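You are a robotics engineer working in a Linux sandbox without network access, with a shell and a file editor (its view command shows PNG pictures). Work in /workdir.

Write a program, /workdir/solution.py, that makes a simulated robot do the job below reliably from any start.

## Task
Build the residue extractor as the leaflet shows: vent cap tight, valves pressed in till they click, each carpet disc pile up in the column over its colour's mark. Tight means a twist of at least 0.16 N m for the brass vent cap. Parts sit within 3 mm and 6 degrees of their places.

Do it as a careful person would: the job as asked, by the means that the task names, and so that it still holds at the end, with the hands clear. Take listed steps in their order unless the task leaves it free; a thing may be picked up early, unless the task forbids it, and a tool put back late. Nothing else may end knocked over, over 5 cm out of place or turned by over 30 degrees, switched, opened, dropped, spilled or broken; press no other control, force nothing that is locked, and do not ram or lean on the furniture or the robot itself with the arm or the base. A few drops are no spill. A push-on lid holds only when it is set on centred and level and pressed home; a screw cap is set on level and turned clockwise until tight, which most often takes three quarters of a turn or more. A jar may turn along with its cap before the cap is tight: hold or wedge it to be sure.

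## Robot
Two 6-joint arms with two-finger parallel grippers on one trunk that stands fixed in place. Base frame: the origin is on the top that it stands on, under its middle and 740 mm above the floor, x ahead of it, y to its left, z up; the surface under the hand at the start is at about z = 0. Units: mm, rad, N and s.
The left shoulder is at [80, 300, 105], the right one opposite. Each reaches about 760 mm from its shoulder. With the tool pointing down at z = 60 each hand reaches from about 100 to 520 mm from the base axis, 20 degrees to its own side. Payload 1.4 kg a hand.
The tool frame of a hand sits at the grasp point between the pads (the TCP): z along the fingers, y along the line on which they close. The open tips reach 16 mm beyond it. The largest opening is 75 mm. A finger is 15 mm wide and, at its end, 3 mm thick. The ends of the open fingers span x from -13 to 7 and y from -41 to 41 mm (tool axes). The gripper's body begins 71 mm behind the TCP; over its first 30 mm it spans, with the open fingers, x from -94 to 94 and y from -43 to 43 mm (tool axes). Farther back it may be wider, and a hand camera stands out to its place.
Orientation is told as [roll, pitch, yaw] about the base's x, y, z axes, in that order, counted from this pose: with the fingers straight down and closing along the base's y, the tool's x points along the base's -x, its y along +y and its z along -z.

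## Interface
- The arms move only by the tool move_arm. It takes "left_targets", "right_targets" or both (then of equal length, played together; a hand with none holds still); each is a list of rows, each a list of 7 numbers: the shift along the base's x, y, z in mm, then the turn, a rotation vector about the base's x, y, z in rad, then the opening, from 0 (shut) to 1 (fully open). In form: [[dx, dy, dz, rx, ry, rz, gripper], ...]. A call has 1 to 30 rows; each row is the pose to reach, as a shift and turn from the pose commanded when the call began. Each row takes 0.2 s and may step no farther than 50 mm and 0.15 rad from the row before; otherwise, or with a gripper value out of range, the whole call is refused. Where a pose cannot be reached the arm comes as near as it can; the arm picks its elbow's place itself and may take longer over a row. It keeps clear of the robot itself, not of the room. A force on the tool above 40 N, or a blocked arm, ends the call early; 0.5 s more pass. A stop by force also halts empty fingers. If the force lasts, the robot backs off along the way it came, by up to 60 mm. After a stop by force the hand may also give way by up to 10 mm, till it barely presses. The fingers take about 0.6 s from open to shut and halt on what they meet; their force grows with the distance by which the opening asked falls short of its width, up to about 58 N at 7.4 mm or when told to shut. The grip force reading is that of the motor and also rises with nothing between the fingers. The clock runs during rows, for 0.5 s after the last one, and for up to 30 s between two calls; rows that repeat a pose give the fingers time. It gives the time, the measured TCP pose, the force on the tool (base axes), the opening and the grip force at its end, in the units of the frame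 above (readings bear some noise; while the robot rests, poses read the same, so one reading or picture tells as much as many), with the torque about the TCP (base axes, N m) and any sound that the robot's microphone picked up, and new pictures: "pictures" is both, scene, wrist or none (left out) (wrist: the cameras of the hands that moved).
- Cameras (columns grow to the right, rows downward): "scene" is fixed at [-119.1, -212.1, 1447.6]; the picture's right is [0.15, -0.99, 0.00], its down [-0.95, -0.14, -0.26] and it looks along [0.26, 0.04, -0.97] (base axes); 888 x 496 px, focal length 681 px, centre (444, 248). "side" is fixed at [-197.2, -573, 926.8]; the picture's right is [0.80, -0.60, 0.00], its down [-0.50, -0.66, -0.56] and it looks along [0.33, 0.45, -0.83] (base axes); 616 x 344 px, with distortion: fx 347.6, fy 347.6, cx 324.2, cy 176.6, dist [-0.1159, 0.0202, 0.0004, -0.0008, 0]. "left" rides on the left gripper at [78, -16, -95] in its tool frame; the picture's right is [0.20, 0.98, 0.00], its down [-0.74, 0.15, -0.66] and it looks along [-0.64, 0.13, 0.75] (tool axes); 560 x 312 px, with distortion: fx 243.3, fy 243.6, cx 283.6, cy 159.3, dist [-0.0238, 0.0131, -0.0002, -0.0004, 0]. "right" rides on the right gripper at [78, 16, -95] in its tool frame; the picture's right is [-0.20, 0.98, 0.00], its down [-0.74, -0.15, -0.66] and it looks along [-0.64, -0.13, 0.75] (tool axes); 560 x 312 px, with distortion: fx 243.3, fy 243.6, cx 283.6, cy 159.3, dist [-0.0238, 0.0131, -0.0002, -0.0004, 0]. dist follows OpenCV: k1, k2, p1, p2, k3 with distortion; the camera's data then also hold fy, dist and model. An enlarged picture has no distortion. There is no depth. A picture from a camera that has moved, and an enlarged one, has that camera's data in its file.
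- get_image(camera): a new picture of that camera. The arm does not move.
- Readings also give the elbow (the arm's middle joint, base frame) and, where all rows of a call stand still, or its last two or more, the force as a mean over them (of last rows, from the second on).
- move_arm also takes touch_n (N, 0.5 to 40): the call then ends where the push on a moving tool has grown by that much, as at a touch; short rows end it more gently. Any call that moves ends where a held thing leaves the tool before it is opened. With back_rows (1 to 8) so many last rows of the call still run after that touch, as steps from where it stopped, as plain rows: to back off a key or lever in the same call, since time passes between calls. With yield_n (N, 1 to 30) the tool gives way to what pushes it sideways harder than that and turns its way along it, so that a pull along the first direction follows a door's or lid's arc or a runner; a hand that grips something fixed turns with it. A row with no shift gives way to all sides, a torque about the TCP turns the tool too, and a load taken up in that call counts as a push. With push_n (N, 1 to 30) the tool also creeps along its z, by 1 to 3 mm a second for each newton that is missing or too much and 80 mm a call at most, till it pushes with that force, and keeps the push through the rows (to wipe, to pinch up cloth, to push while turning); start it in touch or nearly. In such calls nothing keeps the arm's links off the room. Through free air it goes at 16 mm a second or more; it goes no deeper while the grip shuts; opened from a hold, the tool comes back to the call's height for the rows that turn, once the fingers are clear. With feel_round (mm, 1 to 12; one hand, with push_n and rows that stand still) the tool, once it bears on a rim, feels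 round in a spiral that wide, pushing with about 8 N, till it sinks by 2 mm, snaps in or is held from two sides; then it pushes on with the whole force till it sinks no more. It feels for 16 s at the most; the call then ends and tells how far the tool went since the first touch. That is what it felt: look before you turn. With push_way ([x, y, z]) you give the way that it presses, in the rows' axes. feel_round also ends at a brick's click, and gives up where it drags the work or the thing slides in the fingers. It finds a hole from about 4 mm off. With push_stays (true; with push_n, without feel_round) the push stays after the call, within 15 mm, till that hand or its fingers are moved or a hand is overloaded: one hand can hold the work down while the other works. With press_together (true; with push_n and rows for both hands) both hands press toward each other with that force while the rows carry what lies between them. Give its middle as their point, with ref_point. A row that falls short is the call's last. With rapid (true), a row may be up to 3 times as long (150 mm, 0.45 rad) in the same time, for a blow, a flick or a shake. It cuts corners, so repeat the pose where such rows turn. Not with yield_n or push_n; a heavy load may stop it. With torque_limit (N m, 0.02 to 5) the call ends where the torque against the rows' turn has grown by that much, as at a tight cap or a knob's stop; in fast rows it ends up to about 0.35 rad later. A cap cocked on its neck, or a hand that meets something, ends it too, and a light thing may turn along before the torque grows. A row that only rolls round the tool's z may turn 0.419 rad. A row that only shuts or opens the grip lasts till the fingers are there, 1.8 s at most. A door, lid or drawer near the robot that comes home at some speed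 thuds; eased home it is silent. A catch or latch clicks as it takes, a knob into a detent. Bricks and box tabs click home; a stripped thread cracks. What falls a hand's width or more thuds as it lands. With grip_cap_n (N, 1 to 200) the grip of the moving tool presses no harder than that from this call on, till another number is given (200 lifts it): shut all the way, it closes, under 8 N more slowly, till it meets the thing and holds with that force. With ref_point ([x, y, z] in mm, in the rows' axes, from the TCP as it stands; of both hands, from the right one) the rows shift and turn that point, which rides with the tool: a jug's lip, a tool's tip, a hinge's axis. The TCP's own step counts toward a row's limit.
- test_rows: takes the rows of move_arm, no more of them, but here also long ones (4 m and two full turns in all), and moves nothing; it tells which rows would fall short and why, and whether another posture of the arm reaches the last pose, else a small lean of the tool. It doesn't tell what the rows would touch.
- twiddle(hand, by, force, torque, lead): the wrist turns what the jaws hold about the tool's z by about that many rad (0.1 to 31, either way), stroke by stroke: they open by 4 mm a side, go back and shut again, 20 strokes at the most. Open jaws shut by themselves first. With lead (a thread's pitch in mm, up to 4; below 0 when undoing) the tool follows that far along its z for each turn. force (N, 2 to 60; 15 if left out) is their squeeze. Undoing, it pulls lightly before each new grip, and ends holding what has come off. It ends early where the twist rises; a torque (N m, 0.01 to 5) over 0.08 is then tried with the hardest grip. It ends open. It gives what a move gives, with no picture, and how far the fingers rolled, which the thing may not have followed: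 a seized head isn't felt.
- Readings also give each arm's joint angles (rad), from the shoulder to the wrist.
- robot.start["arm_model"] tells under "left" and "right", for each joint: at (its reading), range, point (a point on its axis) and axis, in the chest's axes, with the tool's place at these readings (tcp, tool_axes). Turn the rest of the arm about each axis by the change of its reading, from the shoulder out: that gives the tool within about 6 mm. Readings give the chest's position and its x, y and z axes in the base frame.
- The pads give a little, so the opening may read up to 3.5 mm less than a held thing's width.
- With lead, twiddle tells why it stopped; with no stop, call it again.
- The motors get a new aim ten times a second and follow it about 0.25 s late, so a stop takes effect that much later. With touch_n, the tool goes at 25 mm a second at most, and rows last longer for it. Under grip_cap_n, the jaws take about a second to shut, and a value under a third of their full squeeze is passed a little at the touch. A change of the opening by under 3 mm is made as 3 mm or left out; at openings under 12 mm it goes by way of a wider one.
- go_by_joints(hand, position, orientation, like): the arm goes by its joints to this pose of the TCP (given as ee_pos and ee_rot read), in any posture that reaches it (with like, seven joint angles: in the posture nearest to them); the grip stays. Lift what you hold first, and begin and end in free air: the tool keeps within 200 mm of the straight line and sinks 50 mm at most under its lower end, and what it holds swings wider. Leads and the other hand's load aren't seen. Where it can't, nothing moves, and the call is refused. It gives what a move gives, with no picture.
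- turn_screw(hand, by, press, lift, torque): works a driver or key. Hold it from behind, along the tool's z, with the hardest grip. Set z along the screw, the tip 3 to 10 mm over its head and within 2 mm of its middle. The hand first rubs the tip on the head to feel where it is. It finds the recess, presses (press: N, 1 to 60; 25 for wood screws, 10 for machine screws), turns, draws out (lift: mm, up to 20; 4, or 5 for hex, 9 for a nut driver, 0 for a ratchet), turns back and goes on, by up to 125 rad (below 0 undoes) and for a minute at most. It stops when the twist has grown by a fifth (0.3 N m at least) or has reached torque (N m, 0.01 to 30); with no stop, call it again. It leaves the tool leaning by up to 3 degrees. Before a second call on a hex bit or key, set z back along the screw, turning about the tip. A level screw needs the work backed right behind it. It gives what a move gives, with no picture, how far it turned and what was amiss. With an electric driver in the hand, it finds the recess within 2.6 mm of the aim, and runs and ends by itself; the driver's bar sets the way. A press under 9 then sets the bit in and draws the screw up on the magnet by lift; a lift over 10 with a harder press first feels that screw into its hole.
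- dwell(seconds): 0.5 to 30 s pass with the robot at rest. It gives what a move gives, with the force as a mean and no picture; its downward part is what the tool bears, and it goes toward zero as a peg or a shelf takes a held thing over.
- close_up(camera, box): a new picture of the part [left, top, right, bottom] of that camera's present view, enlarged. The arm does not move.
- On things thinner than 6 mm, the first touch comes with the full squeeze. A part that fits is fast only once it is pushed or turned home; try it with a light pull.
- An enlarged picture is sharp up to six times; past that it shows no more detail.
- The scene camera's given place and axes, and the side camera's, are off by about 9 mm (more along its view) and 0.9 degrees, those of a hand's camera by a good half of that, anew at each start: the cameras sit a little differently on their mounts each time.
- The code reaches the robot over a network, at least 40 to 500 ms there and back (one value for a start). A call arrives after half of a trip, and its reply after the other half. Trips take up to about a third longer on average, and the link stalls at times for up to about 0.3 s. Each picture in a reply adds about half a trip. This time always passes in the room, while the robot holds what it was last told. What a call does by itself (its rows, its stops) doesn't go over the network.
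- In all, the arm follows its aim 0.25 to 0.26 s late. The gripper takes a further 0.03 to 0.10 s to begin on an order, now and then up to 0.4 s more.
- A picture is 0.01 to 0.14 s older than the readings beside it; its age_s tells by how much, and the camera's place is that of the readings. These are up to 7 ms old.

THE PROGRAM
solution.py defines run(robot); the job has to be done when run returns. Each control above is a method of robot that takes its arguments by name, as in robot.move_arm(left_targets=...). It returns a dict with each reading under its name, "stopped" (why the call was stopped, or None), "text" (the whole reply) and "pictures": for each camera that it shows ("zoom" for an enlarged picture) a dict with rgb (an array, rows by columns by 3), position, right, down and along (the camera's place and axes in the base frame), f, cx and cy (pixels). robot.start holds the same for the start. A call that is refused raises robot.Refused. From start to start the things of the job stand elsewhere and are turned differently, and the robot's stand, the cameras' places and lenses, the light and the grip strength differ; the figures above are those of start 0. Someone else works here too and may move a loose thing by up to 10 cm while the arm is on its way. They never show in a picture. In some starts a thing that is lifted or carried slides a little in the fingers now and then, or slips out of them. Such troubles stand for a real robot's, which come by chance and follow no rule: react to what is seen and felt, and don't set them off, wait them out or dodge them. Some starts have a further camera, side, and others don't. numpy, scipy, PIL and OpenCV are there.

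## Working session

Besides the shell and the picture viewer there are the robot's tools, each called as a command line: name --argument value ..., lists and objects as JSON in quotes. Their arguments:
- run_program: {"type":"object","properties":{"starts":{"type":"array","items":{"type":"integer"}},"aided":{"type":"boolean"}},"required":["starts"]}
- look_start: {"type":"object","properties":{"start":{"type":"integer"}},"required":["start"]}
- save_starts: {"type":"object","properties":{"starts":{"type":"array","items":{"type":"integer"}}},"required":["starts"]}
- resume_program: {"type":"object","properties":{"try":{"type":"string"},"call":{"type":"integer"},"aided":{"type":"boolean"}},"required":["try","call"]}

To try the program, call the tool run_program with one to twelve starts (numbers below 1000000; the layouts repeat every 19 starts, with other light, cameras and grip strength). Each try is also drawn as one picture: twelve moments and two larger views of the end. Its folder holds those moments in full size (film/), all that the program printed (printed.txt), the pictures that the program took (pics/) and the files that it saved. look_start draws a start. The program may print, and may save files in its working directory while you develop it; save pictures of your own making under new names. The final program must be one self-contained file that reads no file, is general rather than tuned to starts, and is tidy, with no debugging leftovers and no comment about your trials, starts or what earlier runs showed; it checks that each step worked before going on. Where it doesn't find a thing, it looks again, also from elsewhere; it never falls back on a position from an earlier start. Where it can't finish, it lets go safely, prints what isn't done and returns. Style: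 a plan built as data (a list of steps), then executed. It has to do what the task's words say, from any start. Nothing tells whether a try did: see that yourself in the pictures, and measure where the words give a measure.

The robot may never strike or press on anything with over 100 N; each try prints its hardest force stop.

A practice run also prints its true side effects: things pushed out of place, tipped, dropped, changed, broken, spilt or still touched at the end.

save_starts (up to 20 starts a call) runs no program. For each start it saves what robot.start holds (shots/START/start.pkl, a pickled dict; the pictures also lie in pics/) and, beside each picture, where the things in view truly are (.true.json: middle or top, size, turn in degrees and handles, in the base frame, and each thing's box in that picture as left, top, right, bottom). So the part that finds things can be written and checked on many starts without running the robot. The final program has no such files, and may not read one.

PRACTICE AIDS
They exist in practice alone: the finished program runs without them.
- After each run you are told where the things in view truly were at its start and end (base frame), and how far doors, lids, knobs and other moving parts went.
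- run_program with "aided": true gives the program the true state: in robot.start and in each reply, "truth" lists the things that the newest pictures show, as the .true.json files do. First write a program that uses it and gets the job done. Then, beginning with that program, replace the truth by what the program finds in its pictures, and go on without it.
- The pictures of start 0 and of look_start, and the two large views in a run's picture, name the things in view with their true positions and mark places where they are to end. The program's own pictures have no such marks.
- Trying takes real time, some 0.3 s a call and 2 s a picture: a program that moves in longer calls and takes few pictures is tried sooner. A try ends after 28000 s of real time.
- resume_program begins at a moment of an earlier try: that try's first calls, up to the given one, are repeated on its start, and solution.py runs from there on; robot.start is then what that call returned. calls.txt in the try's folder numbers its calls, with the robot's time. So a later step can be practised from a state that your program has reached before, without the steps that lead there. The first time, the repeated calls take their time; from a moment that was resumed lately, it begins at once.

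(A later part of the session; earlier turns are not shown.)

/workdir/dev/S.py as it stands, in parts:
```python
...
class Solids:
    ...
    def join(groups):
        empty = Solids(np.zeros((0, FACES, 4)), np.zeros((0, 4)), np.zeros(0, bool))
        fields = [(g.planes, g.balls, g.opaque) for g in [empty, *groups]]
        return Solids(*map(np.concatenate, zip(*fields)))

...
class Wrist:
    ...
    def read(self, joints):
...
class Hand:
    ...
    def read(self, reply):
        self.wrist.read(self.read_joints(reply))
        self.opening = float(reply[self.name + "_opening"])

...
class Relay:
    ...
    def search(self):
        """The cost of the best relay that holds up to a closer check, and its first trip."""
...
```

View /workdir/v/a.png

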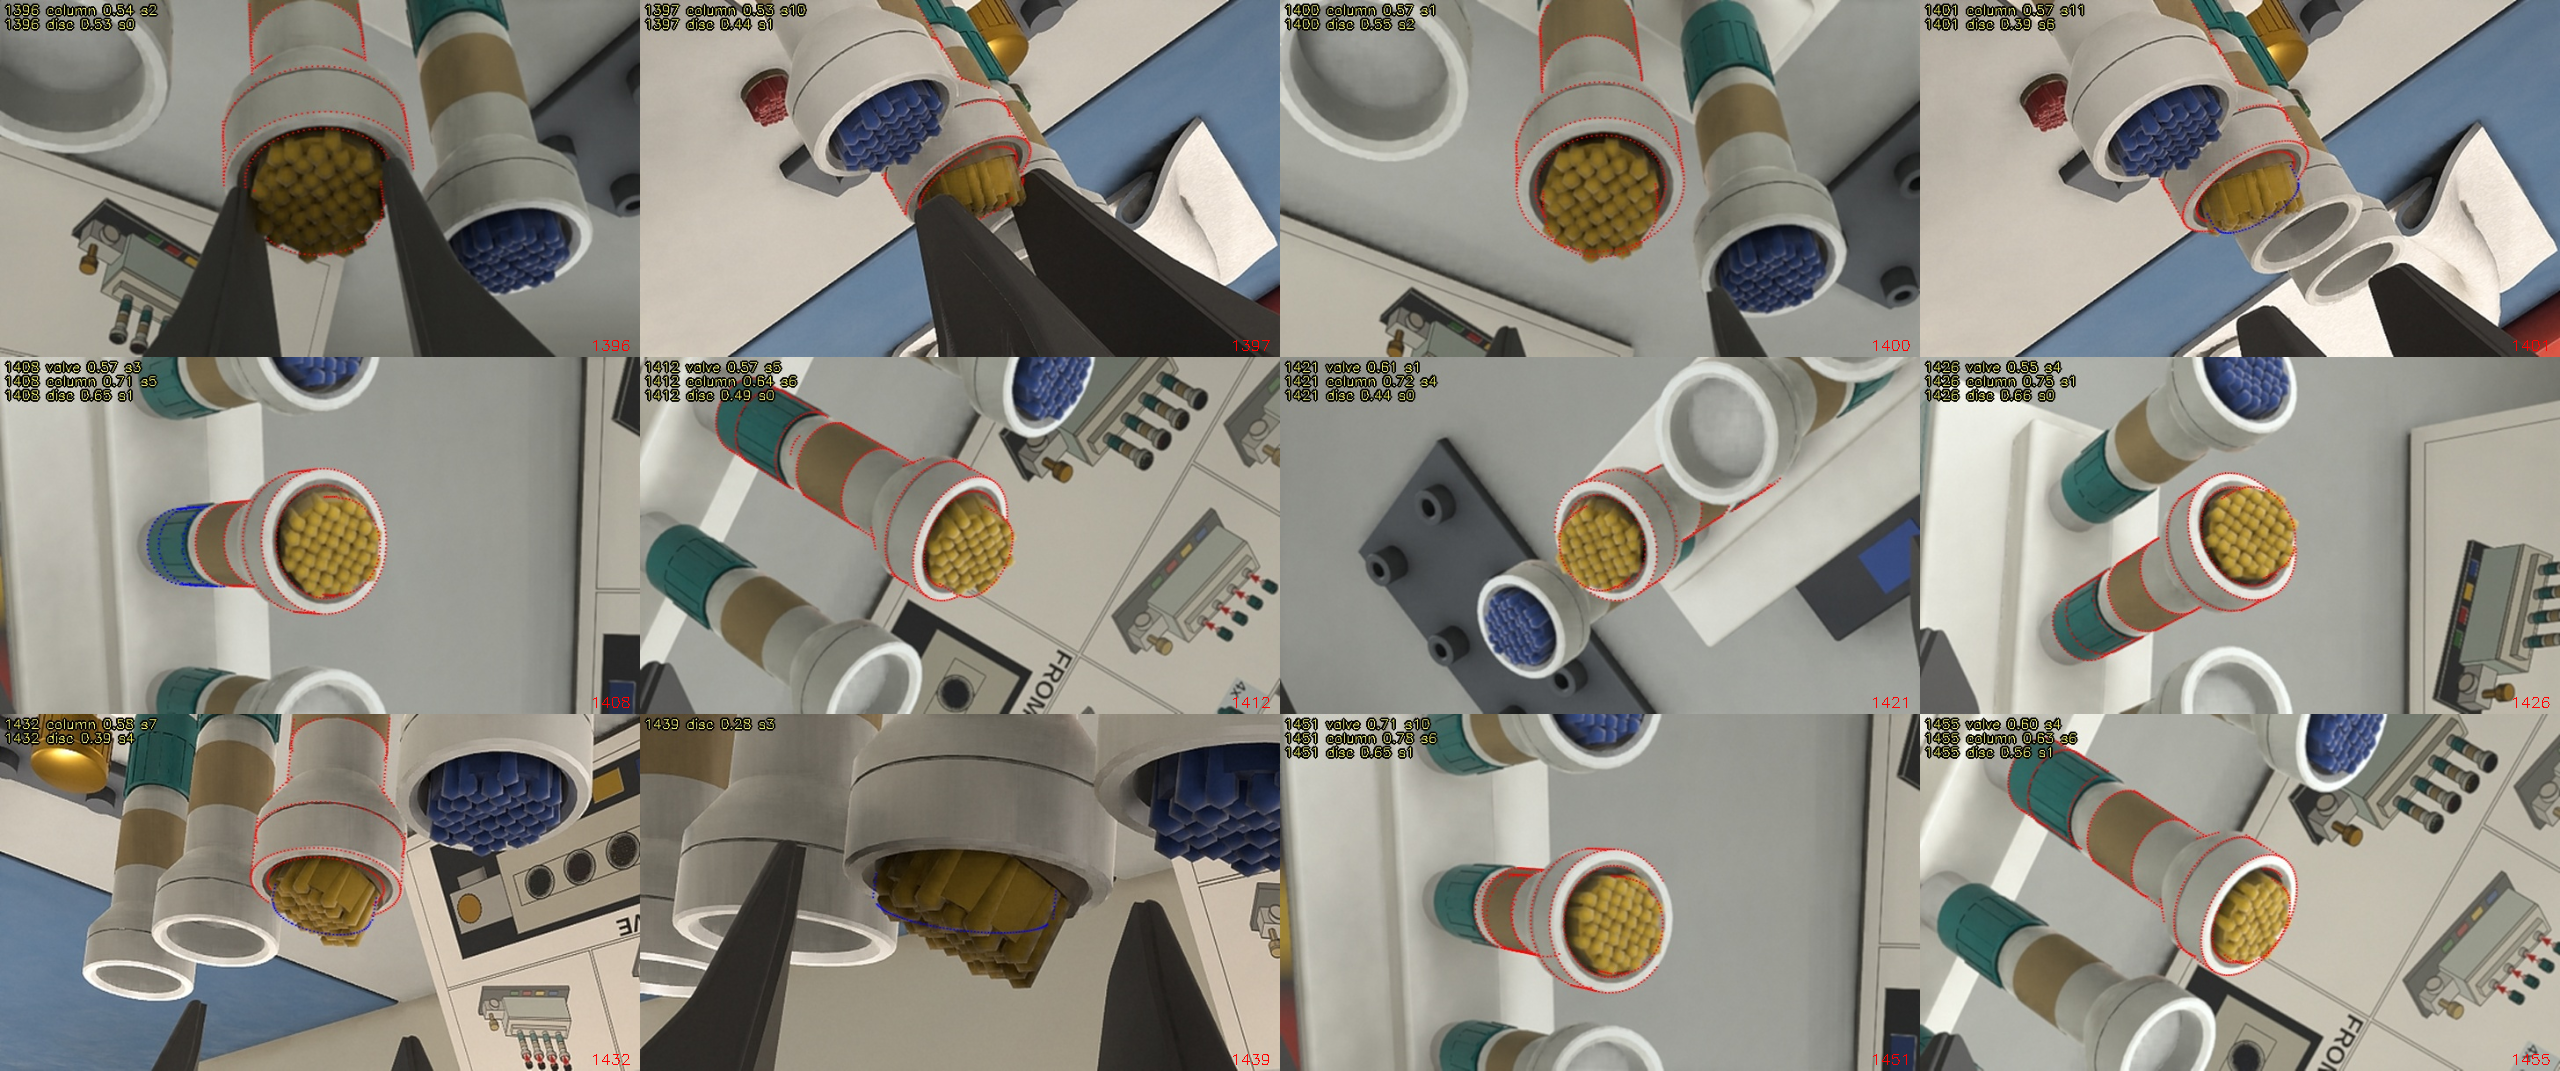

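```bash
cd /workdir/dev; cat > t147.py <<'E'
import glob,re,sys
for f in sorted(glob.glob('../runs/03[0-9]_*/out.txt')):
    L=open(f).read().splitlines(); i=0
    idx=[k for k,l in enumerate(L) if '=====' in l]
    for a,b in zip(idx,idx[1:]+[len(L)]):
        if 'disc into' not in L[a]: continue
        seg=L[a:b]
        dips=[k for k,l in enumerate(seg) if ' dip ' in l]
        if not dips: continue
        k=dips[0]
        pl=[j for j,l in enumerate(seg[:k]) if 'placing disc' in l]
        nof=sum('NOFIT' in l and ' disc ' in l for l in seg[pl[0]-2:k]); last=sum('NOFIT' in l and ' disc ' in l for l in seg[max(0,pl[-1]-3):k] if l.split()[0] in (seg[pl[-1]].split()[0],'[%d'%(int(seg[pl[-1]].split()[0][1:])-1)))
        g=lambda l:' '.join(re.findall(r'(?:aside|lean|depth) (-?[\d.]+)',l))
        after=next(l for l in seg[k:] if 'placing' in l)
        fin=[l for l in seg if 'placing' in l][-1]
        w=next((l for l in seg if 'watchers' in l),'')
        pk=next((l for l in seg if 'PICK' in l),'')
        print(f[8:20],L[a].split()[0],L[a].split()[5][:3],re.search(r'lean (\d+) h ([\d.]+)',pk).group(1,2),'looks',len(pl),'nof',nof,last,'|',g(seg[pl[-1]]),'|',' '.join(seg[k].split()[3:]),'|',g(after),'| dips',len(dips),'|',g(fin),'TR' if any('TROUBLE' in l for l in seg) else '')
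E
python t147.py | cut -c1-150 | awk '{print}' | grep -v "^031" | tail -135
```

```text
030_start266 [1113 blu ('24', '10') looks 4 nof 0 0 | 1.10 0.34 -3.29 | 24.77 got 19.23 in 1 | 1.45 1.56 3.22 | dips 1 | 0.21 1.71 9.85 
030_start266 [1165 yel ('24', '10') looks 6 nof 0 0 | 1.27 0.31 -2.12 | 23.30 got 18.73 in 2 | 0.95 1.32 2.06 | dips 1 | 0.38 1.53 9.19 
030_start266 [1220 red ('24', '10') looks 3 nof 0 0 | 1.31 1.07 -2.96 | 29.02 got 26.32 in 1 | 1.91 1.09 5.29 | dips 1 | 0.36 0.34 9.48 
030_start266 [1258 gre ('24', '10') looks 2 nof 0 0 | 1.94 1.37 -3.34 | 33.24 got 33.65 in 1 | 1.06 0.90 5.49 | dips 1 | 0.21 0.17 9.58 
030_start270 [1298 blu ('24', '10') looks 6 nof 0 0 | 1.64 1.43 -2.91 | 36.21 got 31.96 in 1 | 1.58 0.82 5.00 | dips 1 | 0.31 1.31 9.67 
030_start270 [1351 yel ('24', '10') looks 3 nof 0 0 | 1.98 0.61 -2.82 | 36.71 got 31.70 in 1 | 1.21 1.58 4.60 | dips 1 | 0.37 1.61 9.22 
030_start270 [1388 red ('24', '10') looks 3 nof 0 0 | 1.71 0.73 -3.05 | 37.36 got 32.09 in 1 | 1.34 1.15 3.15 | dips 1 | 0.50 2.49 8.97 
030_start270 [1431 gre ('24', '10') looks 2 nof 0 0 | 1.93 0.57 -2.92 | 35.31 got 34.58 in 1 | 1.67 1.48 5.83 | dips 1 | 0.46 3.89 8.61 
030_start273 [1206 blu ('32', '10') looks 5 nof 0 0 | 0.81 1.02 -2.91 | 18.50 got 17.25 in 2 | 0.94 1.40 5.25 | dips 1 | 0.37 0.64 9.72 
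030_start273 [1278 yel ('24', '10') looks 3 nof 0 0 | 1.10 0.42 -3.60 | 22.05 got 24.08 in 1 | 1.57 1.36 5.62 | dips 1 | 0.66 0.57 9.26 
030_start273 [1321 red ('24', '10') looks 4 nof 4 1 | 0.62 1.95 -2.50 | 20.79 got 24.92 in 1 | 2.34 1.42 6.32 | dips 1 | 0.35 0.71 9.34 
030_start273 [1366 gre ('24', '10') looks 3 nof 0 0 | 0.98 1.14 -3.18 | 25.06 got 19.32 in 1 | 1.41 0.52 3.59 | dips 1 | 0.11 1.24 9.50 
030_start276 [1638 blu ('56', '10') looks 7 nof 4 1 | 0.84 0.90 -2.39 | 14.45 got 12.99 in 2 | 0.65 0.28 4.02 | dips 1 | 0.45 0.47 4.71 TR
030_start276 [1738 yel ('24', '10') looks 4 nof 0 0 | 1.70 0.85 -3.14 | 31.63 got 26.52 in 1 | 0.79 2.22 3.59 | dips 1 | 0.38 1.60 9.66 
030_start276 [1831 red ('24', '10') looks 5 nof 0 0 | 1.50 1.47 -3.18 | 36.44 got 30.45 in 1 | 1.60 0.31 4.08 | dips 1 | 0.24 0.80 9.73 
030_start276 [1913 gre ('24', '10') looks 3 nof 0 0 | 1.45 1.27 -2.73 | 35.79 got 27.85 in 1 | 1.02 2.00 3.89 | dips 1 | 0.32 0.45 9.35 
030_start278 [1677 blu ('24', '10') looks 3 nof 0 0 | 0.39 1.01 -2.27 | 18.77 got 19.55 in 3 | 1.30 2.36 4.92 | dips 1 | 0.53 0.44 9.82 
030_start278 [1747 yel ('24', '10') looks 3 nof 0 0 | 1.22 1.43 -3.14 | 23.25 got 22.96 in 1 | 1.37 1.59 4.80 | dips 1 | 0.32 0.44 9.55 
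030_start278 [1787 red ('24', '10') looks 3 nof 0 0 | 1.40 0.22 -2.85 | 24.41 got 25.50 in 1 | 0.88 1.75 5.25 | dips 1 | 0.23 1.40 9.29 
030_start278 [1832 gre ('40', '10') looks 5 nof 0 0 | 1.01 1.51 -2.23 | 11.45 got 11.39 in 1 | 0.19 2.26 2.02 | dips 1 | 0.20 0.32 9.39 
030_start279 [1400 blu ('32', '10') looks 6 nof 0 0 | 1.54 0.41 -4.25 | 18.85 got 15.92 in 1 | 0.73 2.05 1.15 | dips 1 | 0.53 0.69 9.44 
030_start279 [1493 yel ('24', '10') looks 3 nof 0 0 | 1.40 1.03 -3.70 | 25.50 got 19.05 in 2 | 0.73 0.86 2.29 | dips 1 | 0.56 0.55 9.07 
030_start279 [1535 red ('24', '10') looks 5 nof 0 0 | 1.35 1.00 -2.94 | 25.40 got 22.25 in 1 | 0.88 1.07 4.30 | dips 1 | 0.27 0.37 9.24 
030_start279 [1585 gre ('24', '10') looks 5 nof 0 0 | 1.48 2.31 -2.80 | 27.43 got 27.41 in 1 | 0.87 1.17 5.55 | dips 1 | 0.18 0.50 9.37 
030_start280 [2247 blu ('24', '10') looks 2 nof 0 0 | 1.65 0.84 -2.94 | 30.98 got 23.20 in 1 | 0.40 0.41 2.00 | dips 1 | 0.35 0.65 9.83 
030_start280 [2295 yel ('24', '10') looks 3 nof 0 0 | 1.28 0.58 -2.60 | 26.67 got 23.17 in 1 | 0.98 1.12 2.12 | dips 1 | 0.11 1.13 9.37 
030_start280 [2338 red ('24', '10') looks 2 nof 0 0 | 1.72 0.59 -2.86 | 33.71 got 37.18 in 1 | 1.86 1.93 6.14 | dips 1 | 0.29 1.17 9.70 
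030_start281 [1068 blu ('32', '10') looks 3 nof 0 0 | 0.96 1.37 -2.47 | 21.64 got 15.35 in 1 | 0.62 2.57 2.70 | dips 1 | 0.36 0.85 9.39 
030_start281 [1111 yel ('24', '10') looks 2 nof 0 0 | 1.50 0.73 -3.11 | 25.95 got 23.97 in 1 | 1.31 0.95 4.62 | dips 1 | 0.10 1.31 9.11 
030_start281 [1159 red ('24', '10') looks 2 nof 1 1 | 1.26 0.20 -3.02 | 28.01 got 30.16 in 1 | 1.23 1.93 5.57 | dips 1 | 0.16 0.69 8.84 
030_start281 [1193 gre ('24', '10') looks 5 nof 0 0 | 1.25 2.10 -3.16 | 30.98 got 31.66 in 1 | 1.70 1.05 5.76 | dips 1 | 0.23 0.67 9.43 
030_start282 [940 blu ('32', '10') looks 6 nof 0 0 | 1.21 2.29 -3.19 | 32.70 got 33.16 in 1 | 1.06 1.57 4.40 | dips 1 | 0.74 2.54 9.58 
030_start282 [997 yel ('24', '10') looks 3 nof 0 0 | 1.46 0.60 -2.96 | 30.52 got 32.09 in 1 | 1.41 1.58 5.21 | dips 1 | 0.58 1.81 9.31 
030_start282 [2214 red ('24', '10') looks 3 nof 0 0 | 1.35 1.38 -2.37 | 31.09 got 33.63 in 1 | 1.81 0.65 5.73 | dips 1 | 0.48 1.00 9.87 
030_start283 [1283 blu ('40', '10') looks 2 nof 0 0 | 0.65 0.80 -1.37 | 17.98 got 13.60 in 1 | 1.34 1.40 2.95 | dips 1 | 0.55 1.32 9.77 
030_start283 [1319 yel ('24', '10') looks 3 nof 0 0 | 1.50 0.69 -3.37 | 23.46 got 23.80 in 1 | 1.35 1.96 5.73 | dips 1 | 0.11 0.29 9.57 
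030_start283 [1361 red ('24', '10') looks 4 nof 0 0 | 1.03 0.47 -2.56 | 19.71 got 17.57 in 1 | 0.57 1.54 4.37 | dips 1 | 0.47 1.68 9.68 
030_start284 [1400 blu ('24', '10') looks 4 nof 0 0 | 0.98 1.05 -1.54 | 18.33 got 14.07 in 1 | 0.88 1.66 4.05 | dips 1 | 0.22 0.55 9.81 
030_start284 [1444 yel ('24', '10') looks 3 nof 0 0 | 1.02 0.23 -2.67 | 25.11 got 21.10 in 1 | 0.96 1.33 4.28 | dips 1 | 0.21 0.42 9.19 
030_start284 [1506 red ('24', '10') looks 3 nof 0 0 | 1.33 0.70 -2.82 | 28.05 got 24.69 in 1 | 1.10 1.33 4.35 | dips 1 | 0.37 0.39 9.48 
030_start284 [1581 gre ('24', '10') looks 3 nof 0 0 | 2.17 0.84 -3.23 | 33.05 got 34.16 in 1 | 1.29 1.15 5.23 | dips 1 | 0.60 0.50 9.45 
032_start286 [2441 blu ('24', '10') looks 4 nof 0 0 | 1.17 0.97 -3.45 | 22.04 got 17.13 in 1 | 0.60 1.20 3.98 | dips 1 | 0.11 0.53 9.80 
032_start286 [2489 yel ('24', '10') looks 3 nof 0 0 | 1.39 0.53 -2.84 | 22.22 got 20.75 in 2 | 1.10 0.96 4.87 | dips 1 | 0.60 0.34 9.31 
032_start286 [2636 red ('32', '10') looks 2 nof 0 0 | 1.17 0.60 -3.06 | 20.40 got 17.08 in 1 | 0.78 1.77 1.79 | dips 1 | 0.77 1.35 8.56 
032_start287 [1520 blu ('24', '10') looks 4 nof 0 0 | 1.72 1.13 -3.11 | 34.41 got 31.89 in 1 | 1.33 0.73 4.18 | dips 1 | 0.31 0.21 9.83 
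032_start287 [1566 yel ('24', '10') looks 3 nof 0 0 | 1.47 1.76 -3.33 | 37.83 got 37.09 in 1 | 1.59 1.63 5.49 | dips 1 | 0.16 1.15 9.78 
032_start287 [1602 red ('24', '10') looks 3 nof 0 0 | 1.66 1.26 -2.70 | 34.58 got 36.94 in 1 | 1.06 1.64 5.99 | dips 1 | 0.55 0.81 9.19 
032_start287 [1641 gre ('24', '10') looks 2 nof 0 0 | 1.63 1.03 -2.46 | 32.00 got 38.53 in 1 | 1.52 2.06 7.13 | dips 1 | 0.19 1.41 9.19 
032_start288 [3020 blu ('48', '10') looks 3 nof 2 1 | 0.62 0.31 -3.33 | 20.98 got 25.09 in 1 | 0.23 0.89 7.08 | dips 1 | 0.24 0.53 7.50 
032_start288 [3067 yel ('24', '10') looks 3 nof 0 0 | 1.84 0.28 -4.44 | 31.62 got 26.93 in 1 | 1.19 1.77 5.37 | dips 1 | 0.60 1.24 9.16 
032_start288 [3188 red ('24', '10') looks 3 nof 0 0 | 1.49 0.49 -2.81 | 28.38 got 21.90 in 1 | 0.63 1.86 4.14 | dips 1 | 0.29 1.27 8.98 
032_start288 [3243 gre ('24', '10') looks 2 nof 0 0 | 1.77 0.63 -2.98 | 31.79 got 31.87 in 1 | 0.64 1.52 5.33 | dips 1 | 0.12 0.95 9.16 
032_start289 [1660 blu ('24', '10') looks 5 nof 0 0 | 1.82 0.92 -3.03 | 36.75 got 40.66 in 1 | 1.80 1.31 6.86 | dips 1 | 0.41 1.28 9.71 
032_start290 [1230 blu ('24', '10') looks 3 nof 0 0 | 1.22 0.68 -2.03 | 18.37 got 14.89 in 1 | 0.29 0.27 3.33 | dips 1 | 0.17 0.83 9.11 
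032_start290 [1286 yel ('24', '10') looks 3 nof 0 0 | 1.07 0.85 -3.13 | 20.92 got 18.38 in 3 | 1.00 2.18 5.20 | dips 1 | 0.65 1.54 9.35 
032_start290 [1332 red ('24', '10') looks 4 nof 0 0 | 0.87 0.88 -3.40 | 23.69 got 23.03 in 1 | 1.41 1.42 5.52 | dips 1 | 0.26 1.21 9.37 
032_start290 [1381 gre ('32', '10') looks 6 nof 0 0 | 0.51 0.25 -2.72 | 23.78 got 23.49 in 1 | 0.75 1.86 5.52 | dips 1 | 0.27 0.48 9.16 
032_start291 [906 blu ('24', '10') looks 4 nof 0 0 | 0.78 1.52 -2.83 | 20.38 got 19.70 in 1 | 1.00 1.79 4.81 | dips 1 | 0.18 0.77 9.85 
032_start291 [1022 yel ('24', '10') looks 3 nof 0 0 | 1.28 0.93 -2.69 | 21.92 got 17.07 in 2 | 0.70 1.61 3.45 | dips 1 | 0.22 0.77 9.31 
032_start291 [1198 red ('24', '10') looks 4 nof 0 0 | 0.88 0.68 -3.17 | 24.77 got 19.05 in 1 | 0.85 0.98 3.29 | dips 1 | 0.22 0.56 9.08 
032_start291 [1277 gre ('24', '10') looks 3 nof 0 0 | 1.39 0.53 -2.68 | 26.34 got 27.12 in 1 | 1.49 1.14 5.59 | dips 1 | 0.50 0.66 9.19 
032_start293 [1057 blu ('24', '10') looks 3 nof 0 0 | 2.02 0.69 -4.55 | 28.45 got 30.73 in 1 | 0.74 2.31 6.01 | dips 1 | 0.07 0.32 9.76 
032_start293 [1101 yel ('32', '10') looks 4 nof 0 0 | 1.13 1.17 -2.80 | 19.44 got 18.31 in 1 | 0.57 2.28 1.95 | dips 1 | 0.68 1.58 9.08 
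032_start293 [1423 red ('24', '10') looks 3 nof 0 0 | 1.55 1.00 -2.45 | 26.31 got 20.80 in 1 | 0.77 0.79 3.37 | dips 1 | 0.14 0.25 9.28 
032_start293 [1498 gre ('32', '10') looks 3 nof 0 0 | 1.39 0.97 -3.15 | 28.62 got 21.79 in 1 | 0.78 0.45 2.03 | dips 1 | 0.39 0.77 9.54 
032_start295 [1508 blu ('56', '10') looks 4 nof 0 0 | 0.45 0.74 -2.35 | 11.81 got 11.07 in 2 | 1.07 1.33 3.64 | dips 1 | 0.68 1.26 9.15 
032_start295 [1563 yel ('24', '10') looks 4 nof 0 0 | 1.73 0.48 -3.02 | 32.99 got 31.59 in 1 | 1.50 1.92 5.26 | dips 1 | 0.37 1.37 9.36 
032_start295 [1604 red ('36', '11.50') looks 2 nof 0 0 | 1.67 0.89 -2.70 | 42.17 got 40.64 in 1 | 1.07 1.52 5.36 | dips 1 | 0.84 0.59 7.75 
032_start295 [1703 gre ('24', '10') looks 4 nof 0 0 | 1.80 0.81 -2.78 | 36.10 got 36.10 in 1 | 1.54 1.55 5.59 | dips 1 | 0.69 0.67 9.35 
032_start296 [2004 blu ('24', '10') looks 5 nof 0 0 | 1.77 0.47 -3.22 | 37.74 got 34.08 in 1 | 1.61 1.33 5.15 | dips 1 | 0.25 0.71 9.68 
032_start299 [1424 blu ('24', '10') looks 3 nof 0 0 | 1.61 1.93 -3.54 | 36.48 got 33.90 in 1 | 1.76 1.51 4.06 | dips 1 | 0.49 0.93 9.83 
032_start299 [1481 yel ('24', '10') looks 2 nof 0 0 | 1.67 0.16 -3.02 | 28.87 got 29.91 in 1 | 1.22 1.55 3.54 | dips 1 | 0.50 0.87 9.73 
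032_start299 [1516 red ('24', '10') looks 3 nof 0 0 | 1.46 0.34 -3.13 | 34.85 got 35.63 in 1 | 1.92 1.93 6.18 | dips 1 | 0.24 1.51 9.89 
032_start299 [1556 gre ('24', '10') looks 2 nof 0 0 | 2.11 1.29 -3.55 | 35.70 got 30.23 in 1 | 1.05 0.57 3.08 | dips 1 | 0.26 2.14 9.61 
032_start301 [1025 blu ('32', '10') looks 3 nof 1 0 | 1.49 1.72 -3.35 | 34.28 got 34.99 in 1 | 0.84 6.69 1.02 | dips 6 | 3.68 0.69 -3.87 TR
032_start301 [1252 blu ('88', '10') looks 6 nof 0 0 | 1.15 0.67 -2.60 | 10.16 got 12.30 in 1 | 0.47 0.51 3.78 | dips 1 | 0.07 0.08 9.56 
032_start301 [1424 yel ('24', '10') looks 4 nof 0 0 | 1.40 0.81 -2.80 | 30.09 got 26.06 in 1 | 1.63 1.52 4.28 | dips 1 | 0.10 1.10 9.15 
032_start301 [1828 red ('24', '10') looks 2 nof 0 0 | 1.25 0.97 -1.85 | 27.58 got 22.06 in 1 | 0.88 0.38 3.68 | dips 1 | 0.48 0.20 9.28 
032_start301 [1894 gre ('24', '10') looks 3 nof 0 0 | 1.57 1.38 -2.74 | 32.63 got 31.00 in 1 | 1.99 0.94 5.03 | dips 1 | 0.33 1.33 9.44 
032_start302 [1242 blu ('48', '10') looks 4 nof 0 0 | 0.89 0.51 -2.65 | 22.85 got 23.76 in 1 | 1.68 1.61 5.68 | dips 1 | 0.52 1.53 9.67 
032_start302 [1301 yel ('24', '10') looks 3 nof 0 0 | 1.40 0.80 -3.84 | 25.02 got 22.73 in 1 | 1.09 1.15 4.45 | dips 1 | 0.24 0.19 8.94 
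032_start302 [1339 red ('24', '10') looks 2 nof 1 0 | 0.79 0.28 -2.77 | 20.41 got 20.78 in 1 | 1.33 1.71 5.48 | dips 1 | 0.52 1.56 9.79 
033_start305 [1980 blu ('24', '10') looks 4 nof 0 0 | 0.87 1.52 -2.10 | 18.27 got 20.07 in 1 | 1.14 2.69 6.27 | dips 1 | 0.18 0.81 9.64 
033_start305 [2032 yel ('24', '10') looks 3 nof 0 0 | 1.21 0.58 -2.97 | 22.60 got 23.37 in 2 | 1.31 2.02 5.64 | dips 1 | 0.46 0.53 9.54 
033_start305 [2180 red ('32', '10') looks 5 nof 0 0 | 1.20 1.78 -2.76 | 26.34 got 18.55 in 1 | 1.63 2.54 1.09 | dips 2 | 0.44 0.96 9.20 
033_start305 [2338 gre ('24', '10') looks 2 nof 0 0 | 1.36 0.72 -3.02 | 27.35 got 31.22 in 1 | 1.12 1.70 6.27 | dips 1 | 0.31 0.71 8.99 
033_start307 [2193 blu ('48', '10') looks 5 nof 0 0 | 1.56 1.77 -4.07 | 22.81 got 20.68 in 1 | 0.16 1.63 3.37 | dips 1 | 0.33 0.31 9.60 
033_start307 [2252 yel ('24', '10') looks 3 nof 0 0 | 1.10 0.40 -1.59 | 21.28 got 17.47 in 2 | 1.14 2.01 4.24 | dips 1 | 0.08 0.84 9.23 
033_start307 [2360 red ('24', '10') looks 3 nof 0 0 | 1.65 0.56 -2.47 | 26.86 got 26.69 in 1 | 1.22 1.20 6.23 | dips 1 | 0.63 0.37 9.52 
033_start307 [2421 gre ('24', '10') looks 4 nof 0 0 | 1.37 1.57 -2.75 | 30.44 got 28.82 in 1 | 1.10 0.53 5.42 | dips 1 | 0.19 0.85 9.02 
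033_start308 [1227 blu ('24', '10') looks 3 nof 0 0 | 2.02 1.97 -2.83 | 29.49 got 26.27 in 1 | 0.50 1.07 1.70 | dips 1 | 0.36 1.83 9.98 
033_start308 [1345 yel ('24', '10') looks 3 nof 0 0 | 1.43 0.57 -1.99 | 29.98 got 26.26 in 1 | 0.76 1.58 3.87 | dips 1 | 0.32 0.78 9.87 
033_start308 [1410 red ('24', '10') looks 3 nof 0 0 | 1.65 0.48 -2.33 | 33.96 got 29.87 in 1 | 1.56 0.82 4.44 | dips 1 | 0.41 1.42 9.17 
033_start308 [1449 gre ('24', '10') looks 2 nof 0 0 | 1.73 0.39 -2.41 | 32.49 got 28.97 in 1 | 1.40 1.63 5.17 | dips 1 | 0.18 1.04 9.47 
033_start311 [1474 blu ('32', '10') looks 3 nof 0 0 | 0.78 0.50 -3.75 | 20.59 got 21.87 in 2 | 1.16 1.21 5.42 | dips 1 | 0.05 0.53 9.64 
033_start311 [1524 yel ('24', '10') looks 3 nof 0 0 | 1.47 0.42 -3.63 | 22.15 got 16.79 in 1 | 0.48 1.48 1.89 | dips 2 | 0.64 0.34 9.53 
033_start311 [1584 red ('32', '10') looks 5 nof 5 1 | 0.96 0.63 -3.29 | 22.16 got 16.14 in 1 | 1.76 4.75 -2.57 | dips 2 | 0.05 2.17 5.95 TR
033_start311 [1739 gre ('24', '10') looks 2 nof 0 0 | 0.49 0.89 -2.23 | 21.74 got 20.16 in 2 | 2.01 2.28 5.18 | dips 1 | 0.17 1.63 9.38 
033_start313 [1315 blu ('24', '10') looks 2 nof 0 0 | 0.73 0.60 -3.22 | 23.98 got 21.67 in 1 | 1.35 2.57 4.89 | dips 1 | 0.20 0.33 9.80 
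033_start313 [1351 yel ('24', '10') looks 4 nof 4 1 | 0.52 3.67 -2.68 | 24.41 got 28.50 in 1 | 1.83 3.80 6.68 | dips 1 | 0.58 0.94 5.12 TR
033_start313 [1455 red ('24', '10') looks 3 nof 0 0 | 1.73 0.53 -3.57 | 30.13 got 28.60 in 1 | 1.27 2.58 4.39 | dips 1 | 0.08 0.91 8.79 
033_start313 [1558 gre ('24', '10') looks 5 nof 0 0 | 1.66 1.85 -3.16 | 31.03 got 32.04 in 1 | 1.57 1.64 5.93 | dips 1 | 0.29 0.59 9.30 
033_start315 [1381 blu ('24', '10') looks 4 nof 0 0 | 1.90 2.17 -3.03 | 36.59 got 39.93 in 1 | 2.01 1.24 6.83 | dips 1 | 0.67 0.89 9.86 
033_start315 [1429 yel ('24', '10') looks 4 nof 0 0 | 1.90 0.86 -3.03 | 37.77 got 37.06 in 1 | 1.33 1.23 5.23 | dips 1 | 0.56 0.78 9.79 
033_start315 [1542 red ('24', '10') looks 3 nof 0 0 | 2.30 1.53 -3.53 | 39.82 got 37.00 in 1 | 1.49 1.28 5.32 | dips 1 | 0.24 1.31 9.34 
033_start315 [1643 gre ('24', '10') looks 3 nof 0 0 | 1.52 1.14 -3.24 | 36.65 got 30.65 in 1 | 1.55 0.93 4.46 | dips 1 | 0.19 0.68 9.20 
033_start316 [1518 blu ('24', '10') looks 2 nof 0 0 | 1.41 1.51 -3.90 | 23.32 got 20.84 in 2 | 1.29 2.19 4.56 | dips 1 | 0.46 0.67 9.86 
033_start316 [1570 yel ('24', '10') looks 2 nof 0 0 | 0.89 0.49 -1.98 | 19.62 got 13.81 in 1 | 1.00 1.71 3.34 | dips 1 | 0.27 0.73 9.54 
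033_start316 [1602 red ('24', '10') looks 3 nof 0 0 | 1.24 0.12 -2.70 | 23.94 got 25.31 in 1 | 1.30 1.87 5.57 | dips 1 | 0.21 1.35 8.90 
033_start316 [1642 gre ('40', '10') looks 2 nof 0 0 | 0.93 0.40 -2.19 | 13.05 got 10.81 in 2 | 0.81 0.22 2.99 | dips 1 | 0.25 0.29 9.83 
033_start317 [1488 blu ('32', '10') looks 4 nof 2 0 | 1.54 2.52 -3.42 | 19.64 got 19.02 in 2 | 0.73 2.46 0.00 | dips 2 | 0.17 0.79 7.50 
033_start317 [1625 yel ('24', '10') looks 4 nof 0 0 | 1.53 0.26 -4.34 | 27.41 got 29.27 in 1 | 1.12 1.65 6.13 | dips 1 | 0.32 0.81 8.84 
033_start317 [1670 red ('24', '10') looks 3 nof 0 0 | 0.82 0.50 -2.11 | 22.41 got 20.37 in 1 | 1.36 1.22 5.45 | dips 1 | 0.68 0.55 9.71 
033_start317 [1710 gre ('24', '10') looks 3 nof 0 0 | 1.30 1.33 -3.06 | 28.27 got 27.75 in 1 | 0.92 1.19 5.43 | dips 1 | 0.56 0.68 9.47 
033_start321 [1312 blu ('40', '10') looks 3 nof 0 0 | 1.08 0.21 -2.84 | 15.85 got 14.62 in 1 | 0.85 0.60 1.65 | dips 1 | 0.16 0.97 9.72 
033_start321 [1366 yel ('24', '10') looks 4 nof 2 1 | 0.73 2.37 -2.09 | 19.68 got 17.85 in 1 | 1.52 3.37 5.29 | dips 1 | 0.33 1.13 9.84 
033_start321 [1410 red ('24', '10') looks 5 nof 0 0 | 0.84 1.35 -2.89 | 20.66 got 22.29 in 1 | 1.13 1.87 5.66 | dips 1 | 0.64 1.67 9.55 
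033_start322 [1251 blu ('24', '10') looks 3 nof 0 0 | 1.24 1.14 -3.86 | 26.65 got 22.82 in 1 | 0.88 0.65 4.16 | dips 1 | 0.19 1.40 9.87 
033_start322 [1287 yel ('24', '10') looks 3 nof 0 0 | 1.20 0.73 -3.13 | 26.58 got 22.00 in 2 | 1.15 1.13 4.68 | dips 1 | 0.12 0.13 9.26 
033_start322 [1467 red ('24', '10') looks 2 nof 0 0 | 1.70 1.03 -2.89 | 22.79 got 18.24 in 1 | 0.23 1.30 1.69 | dips 1 | 0.31 0.38 9.68 
033_start322 [1543 gre ('24', '10') looks 3 nof 0 0 | 1.59 0.97 -2.98 | 30.07 got 27.50 in 1 | 0.89 0.54 4.14 | dips 1 | 0.26 0.68 9.43 
```

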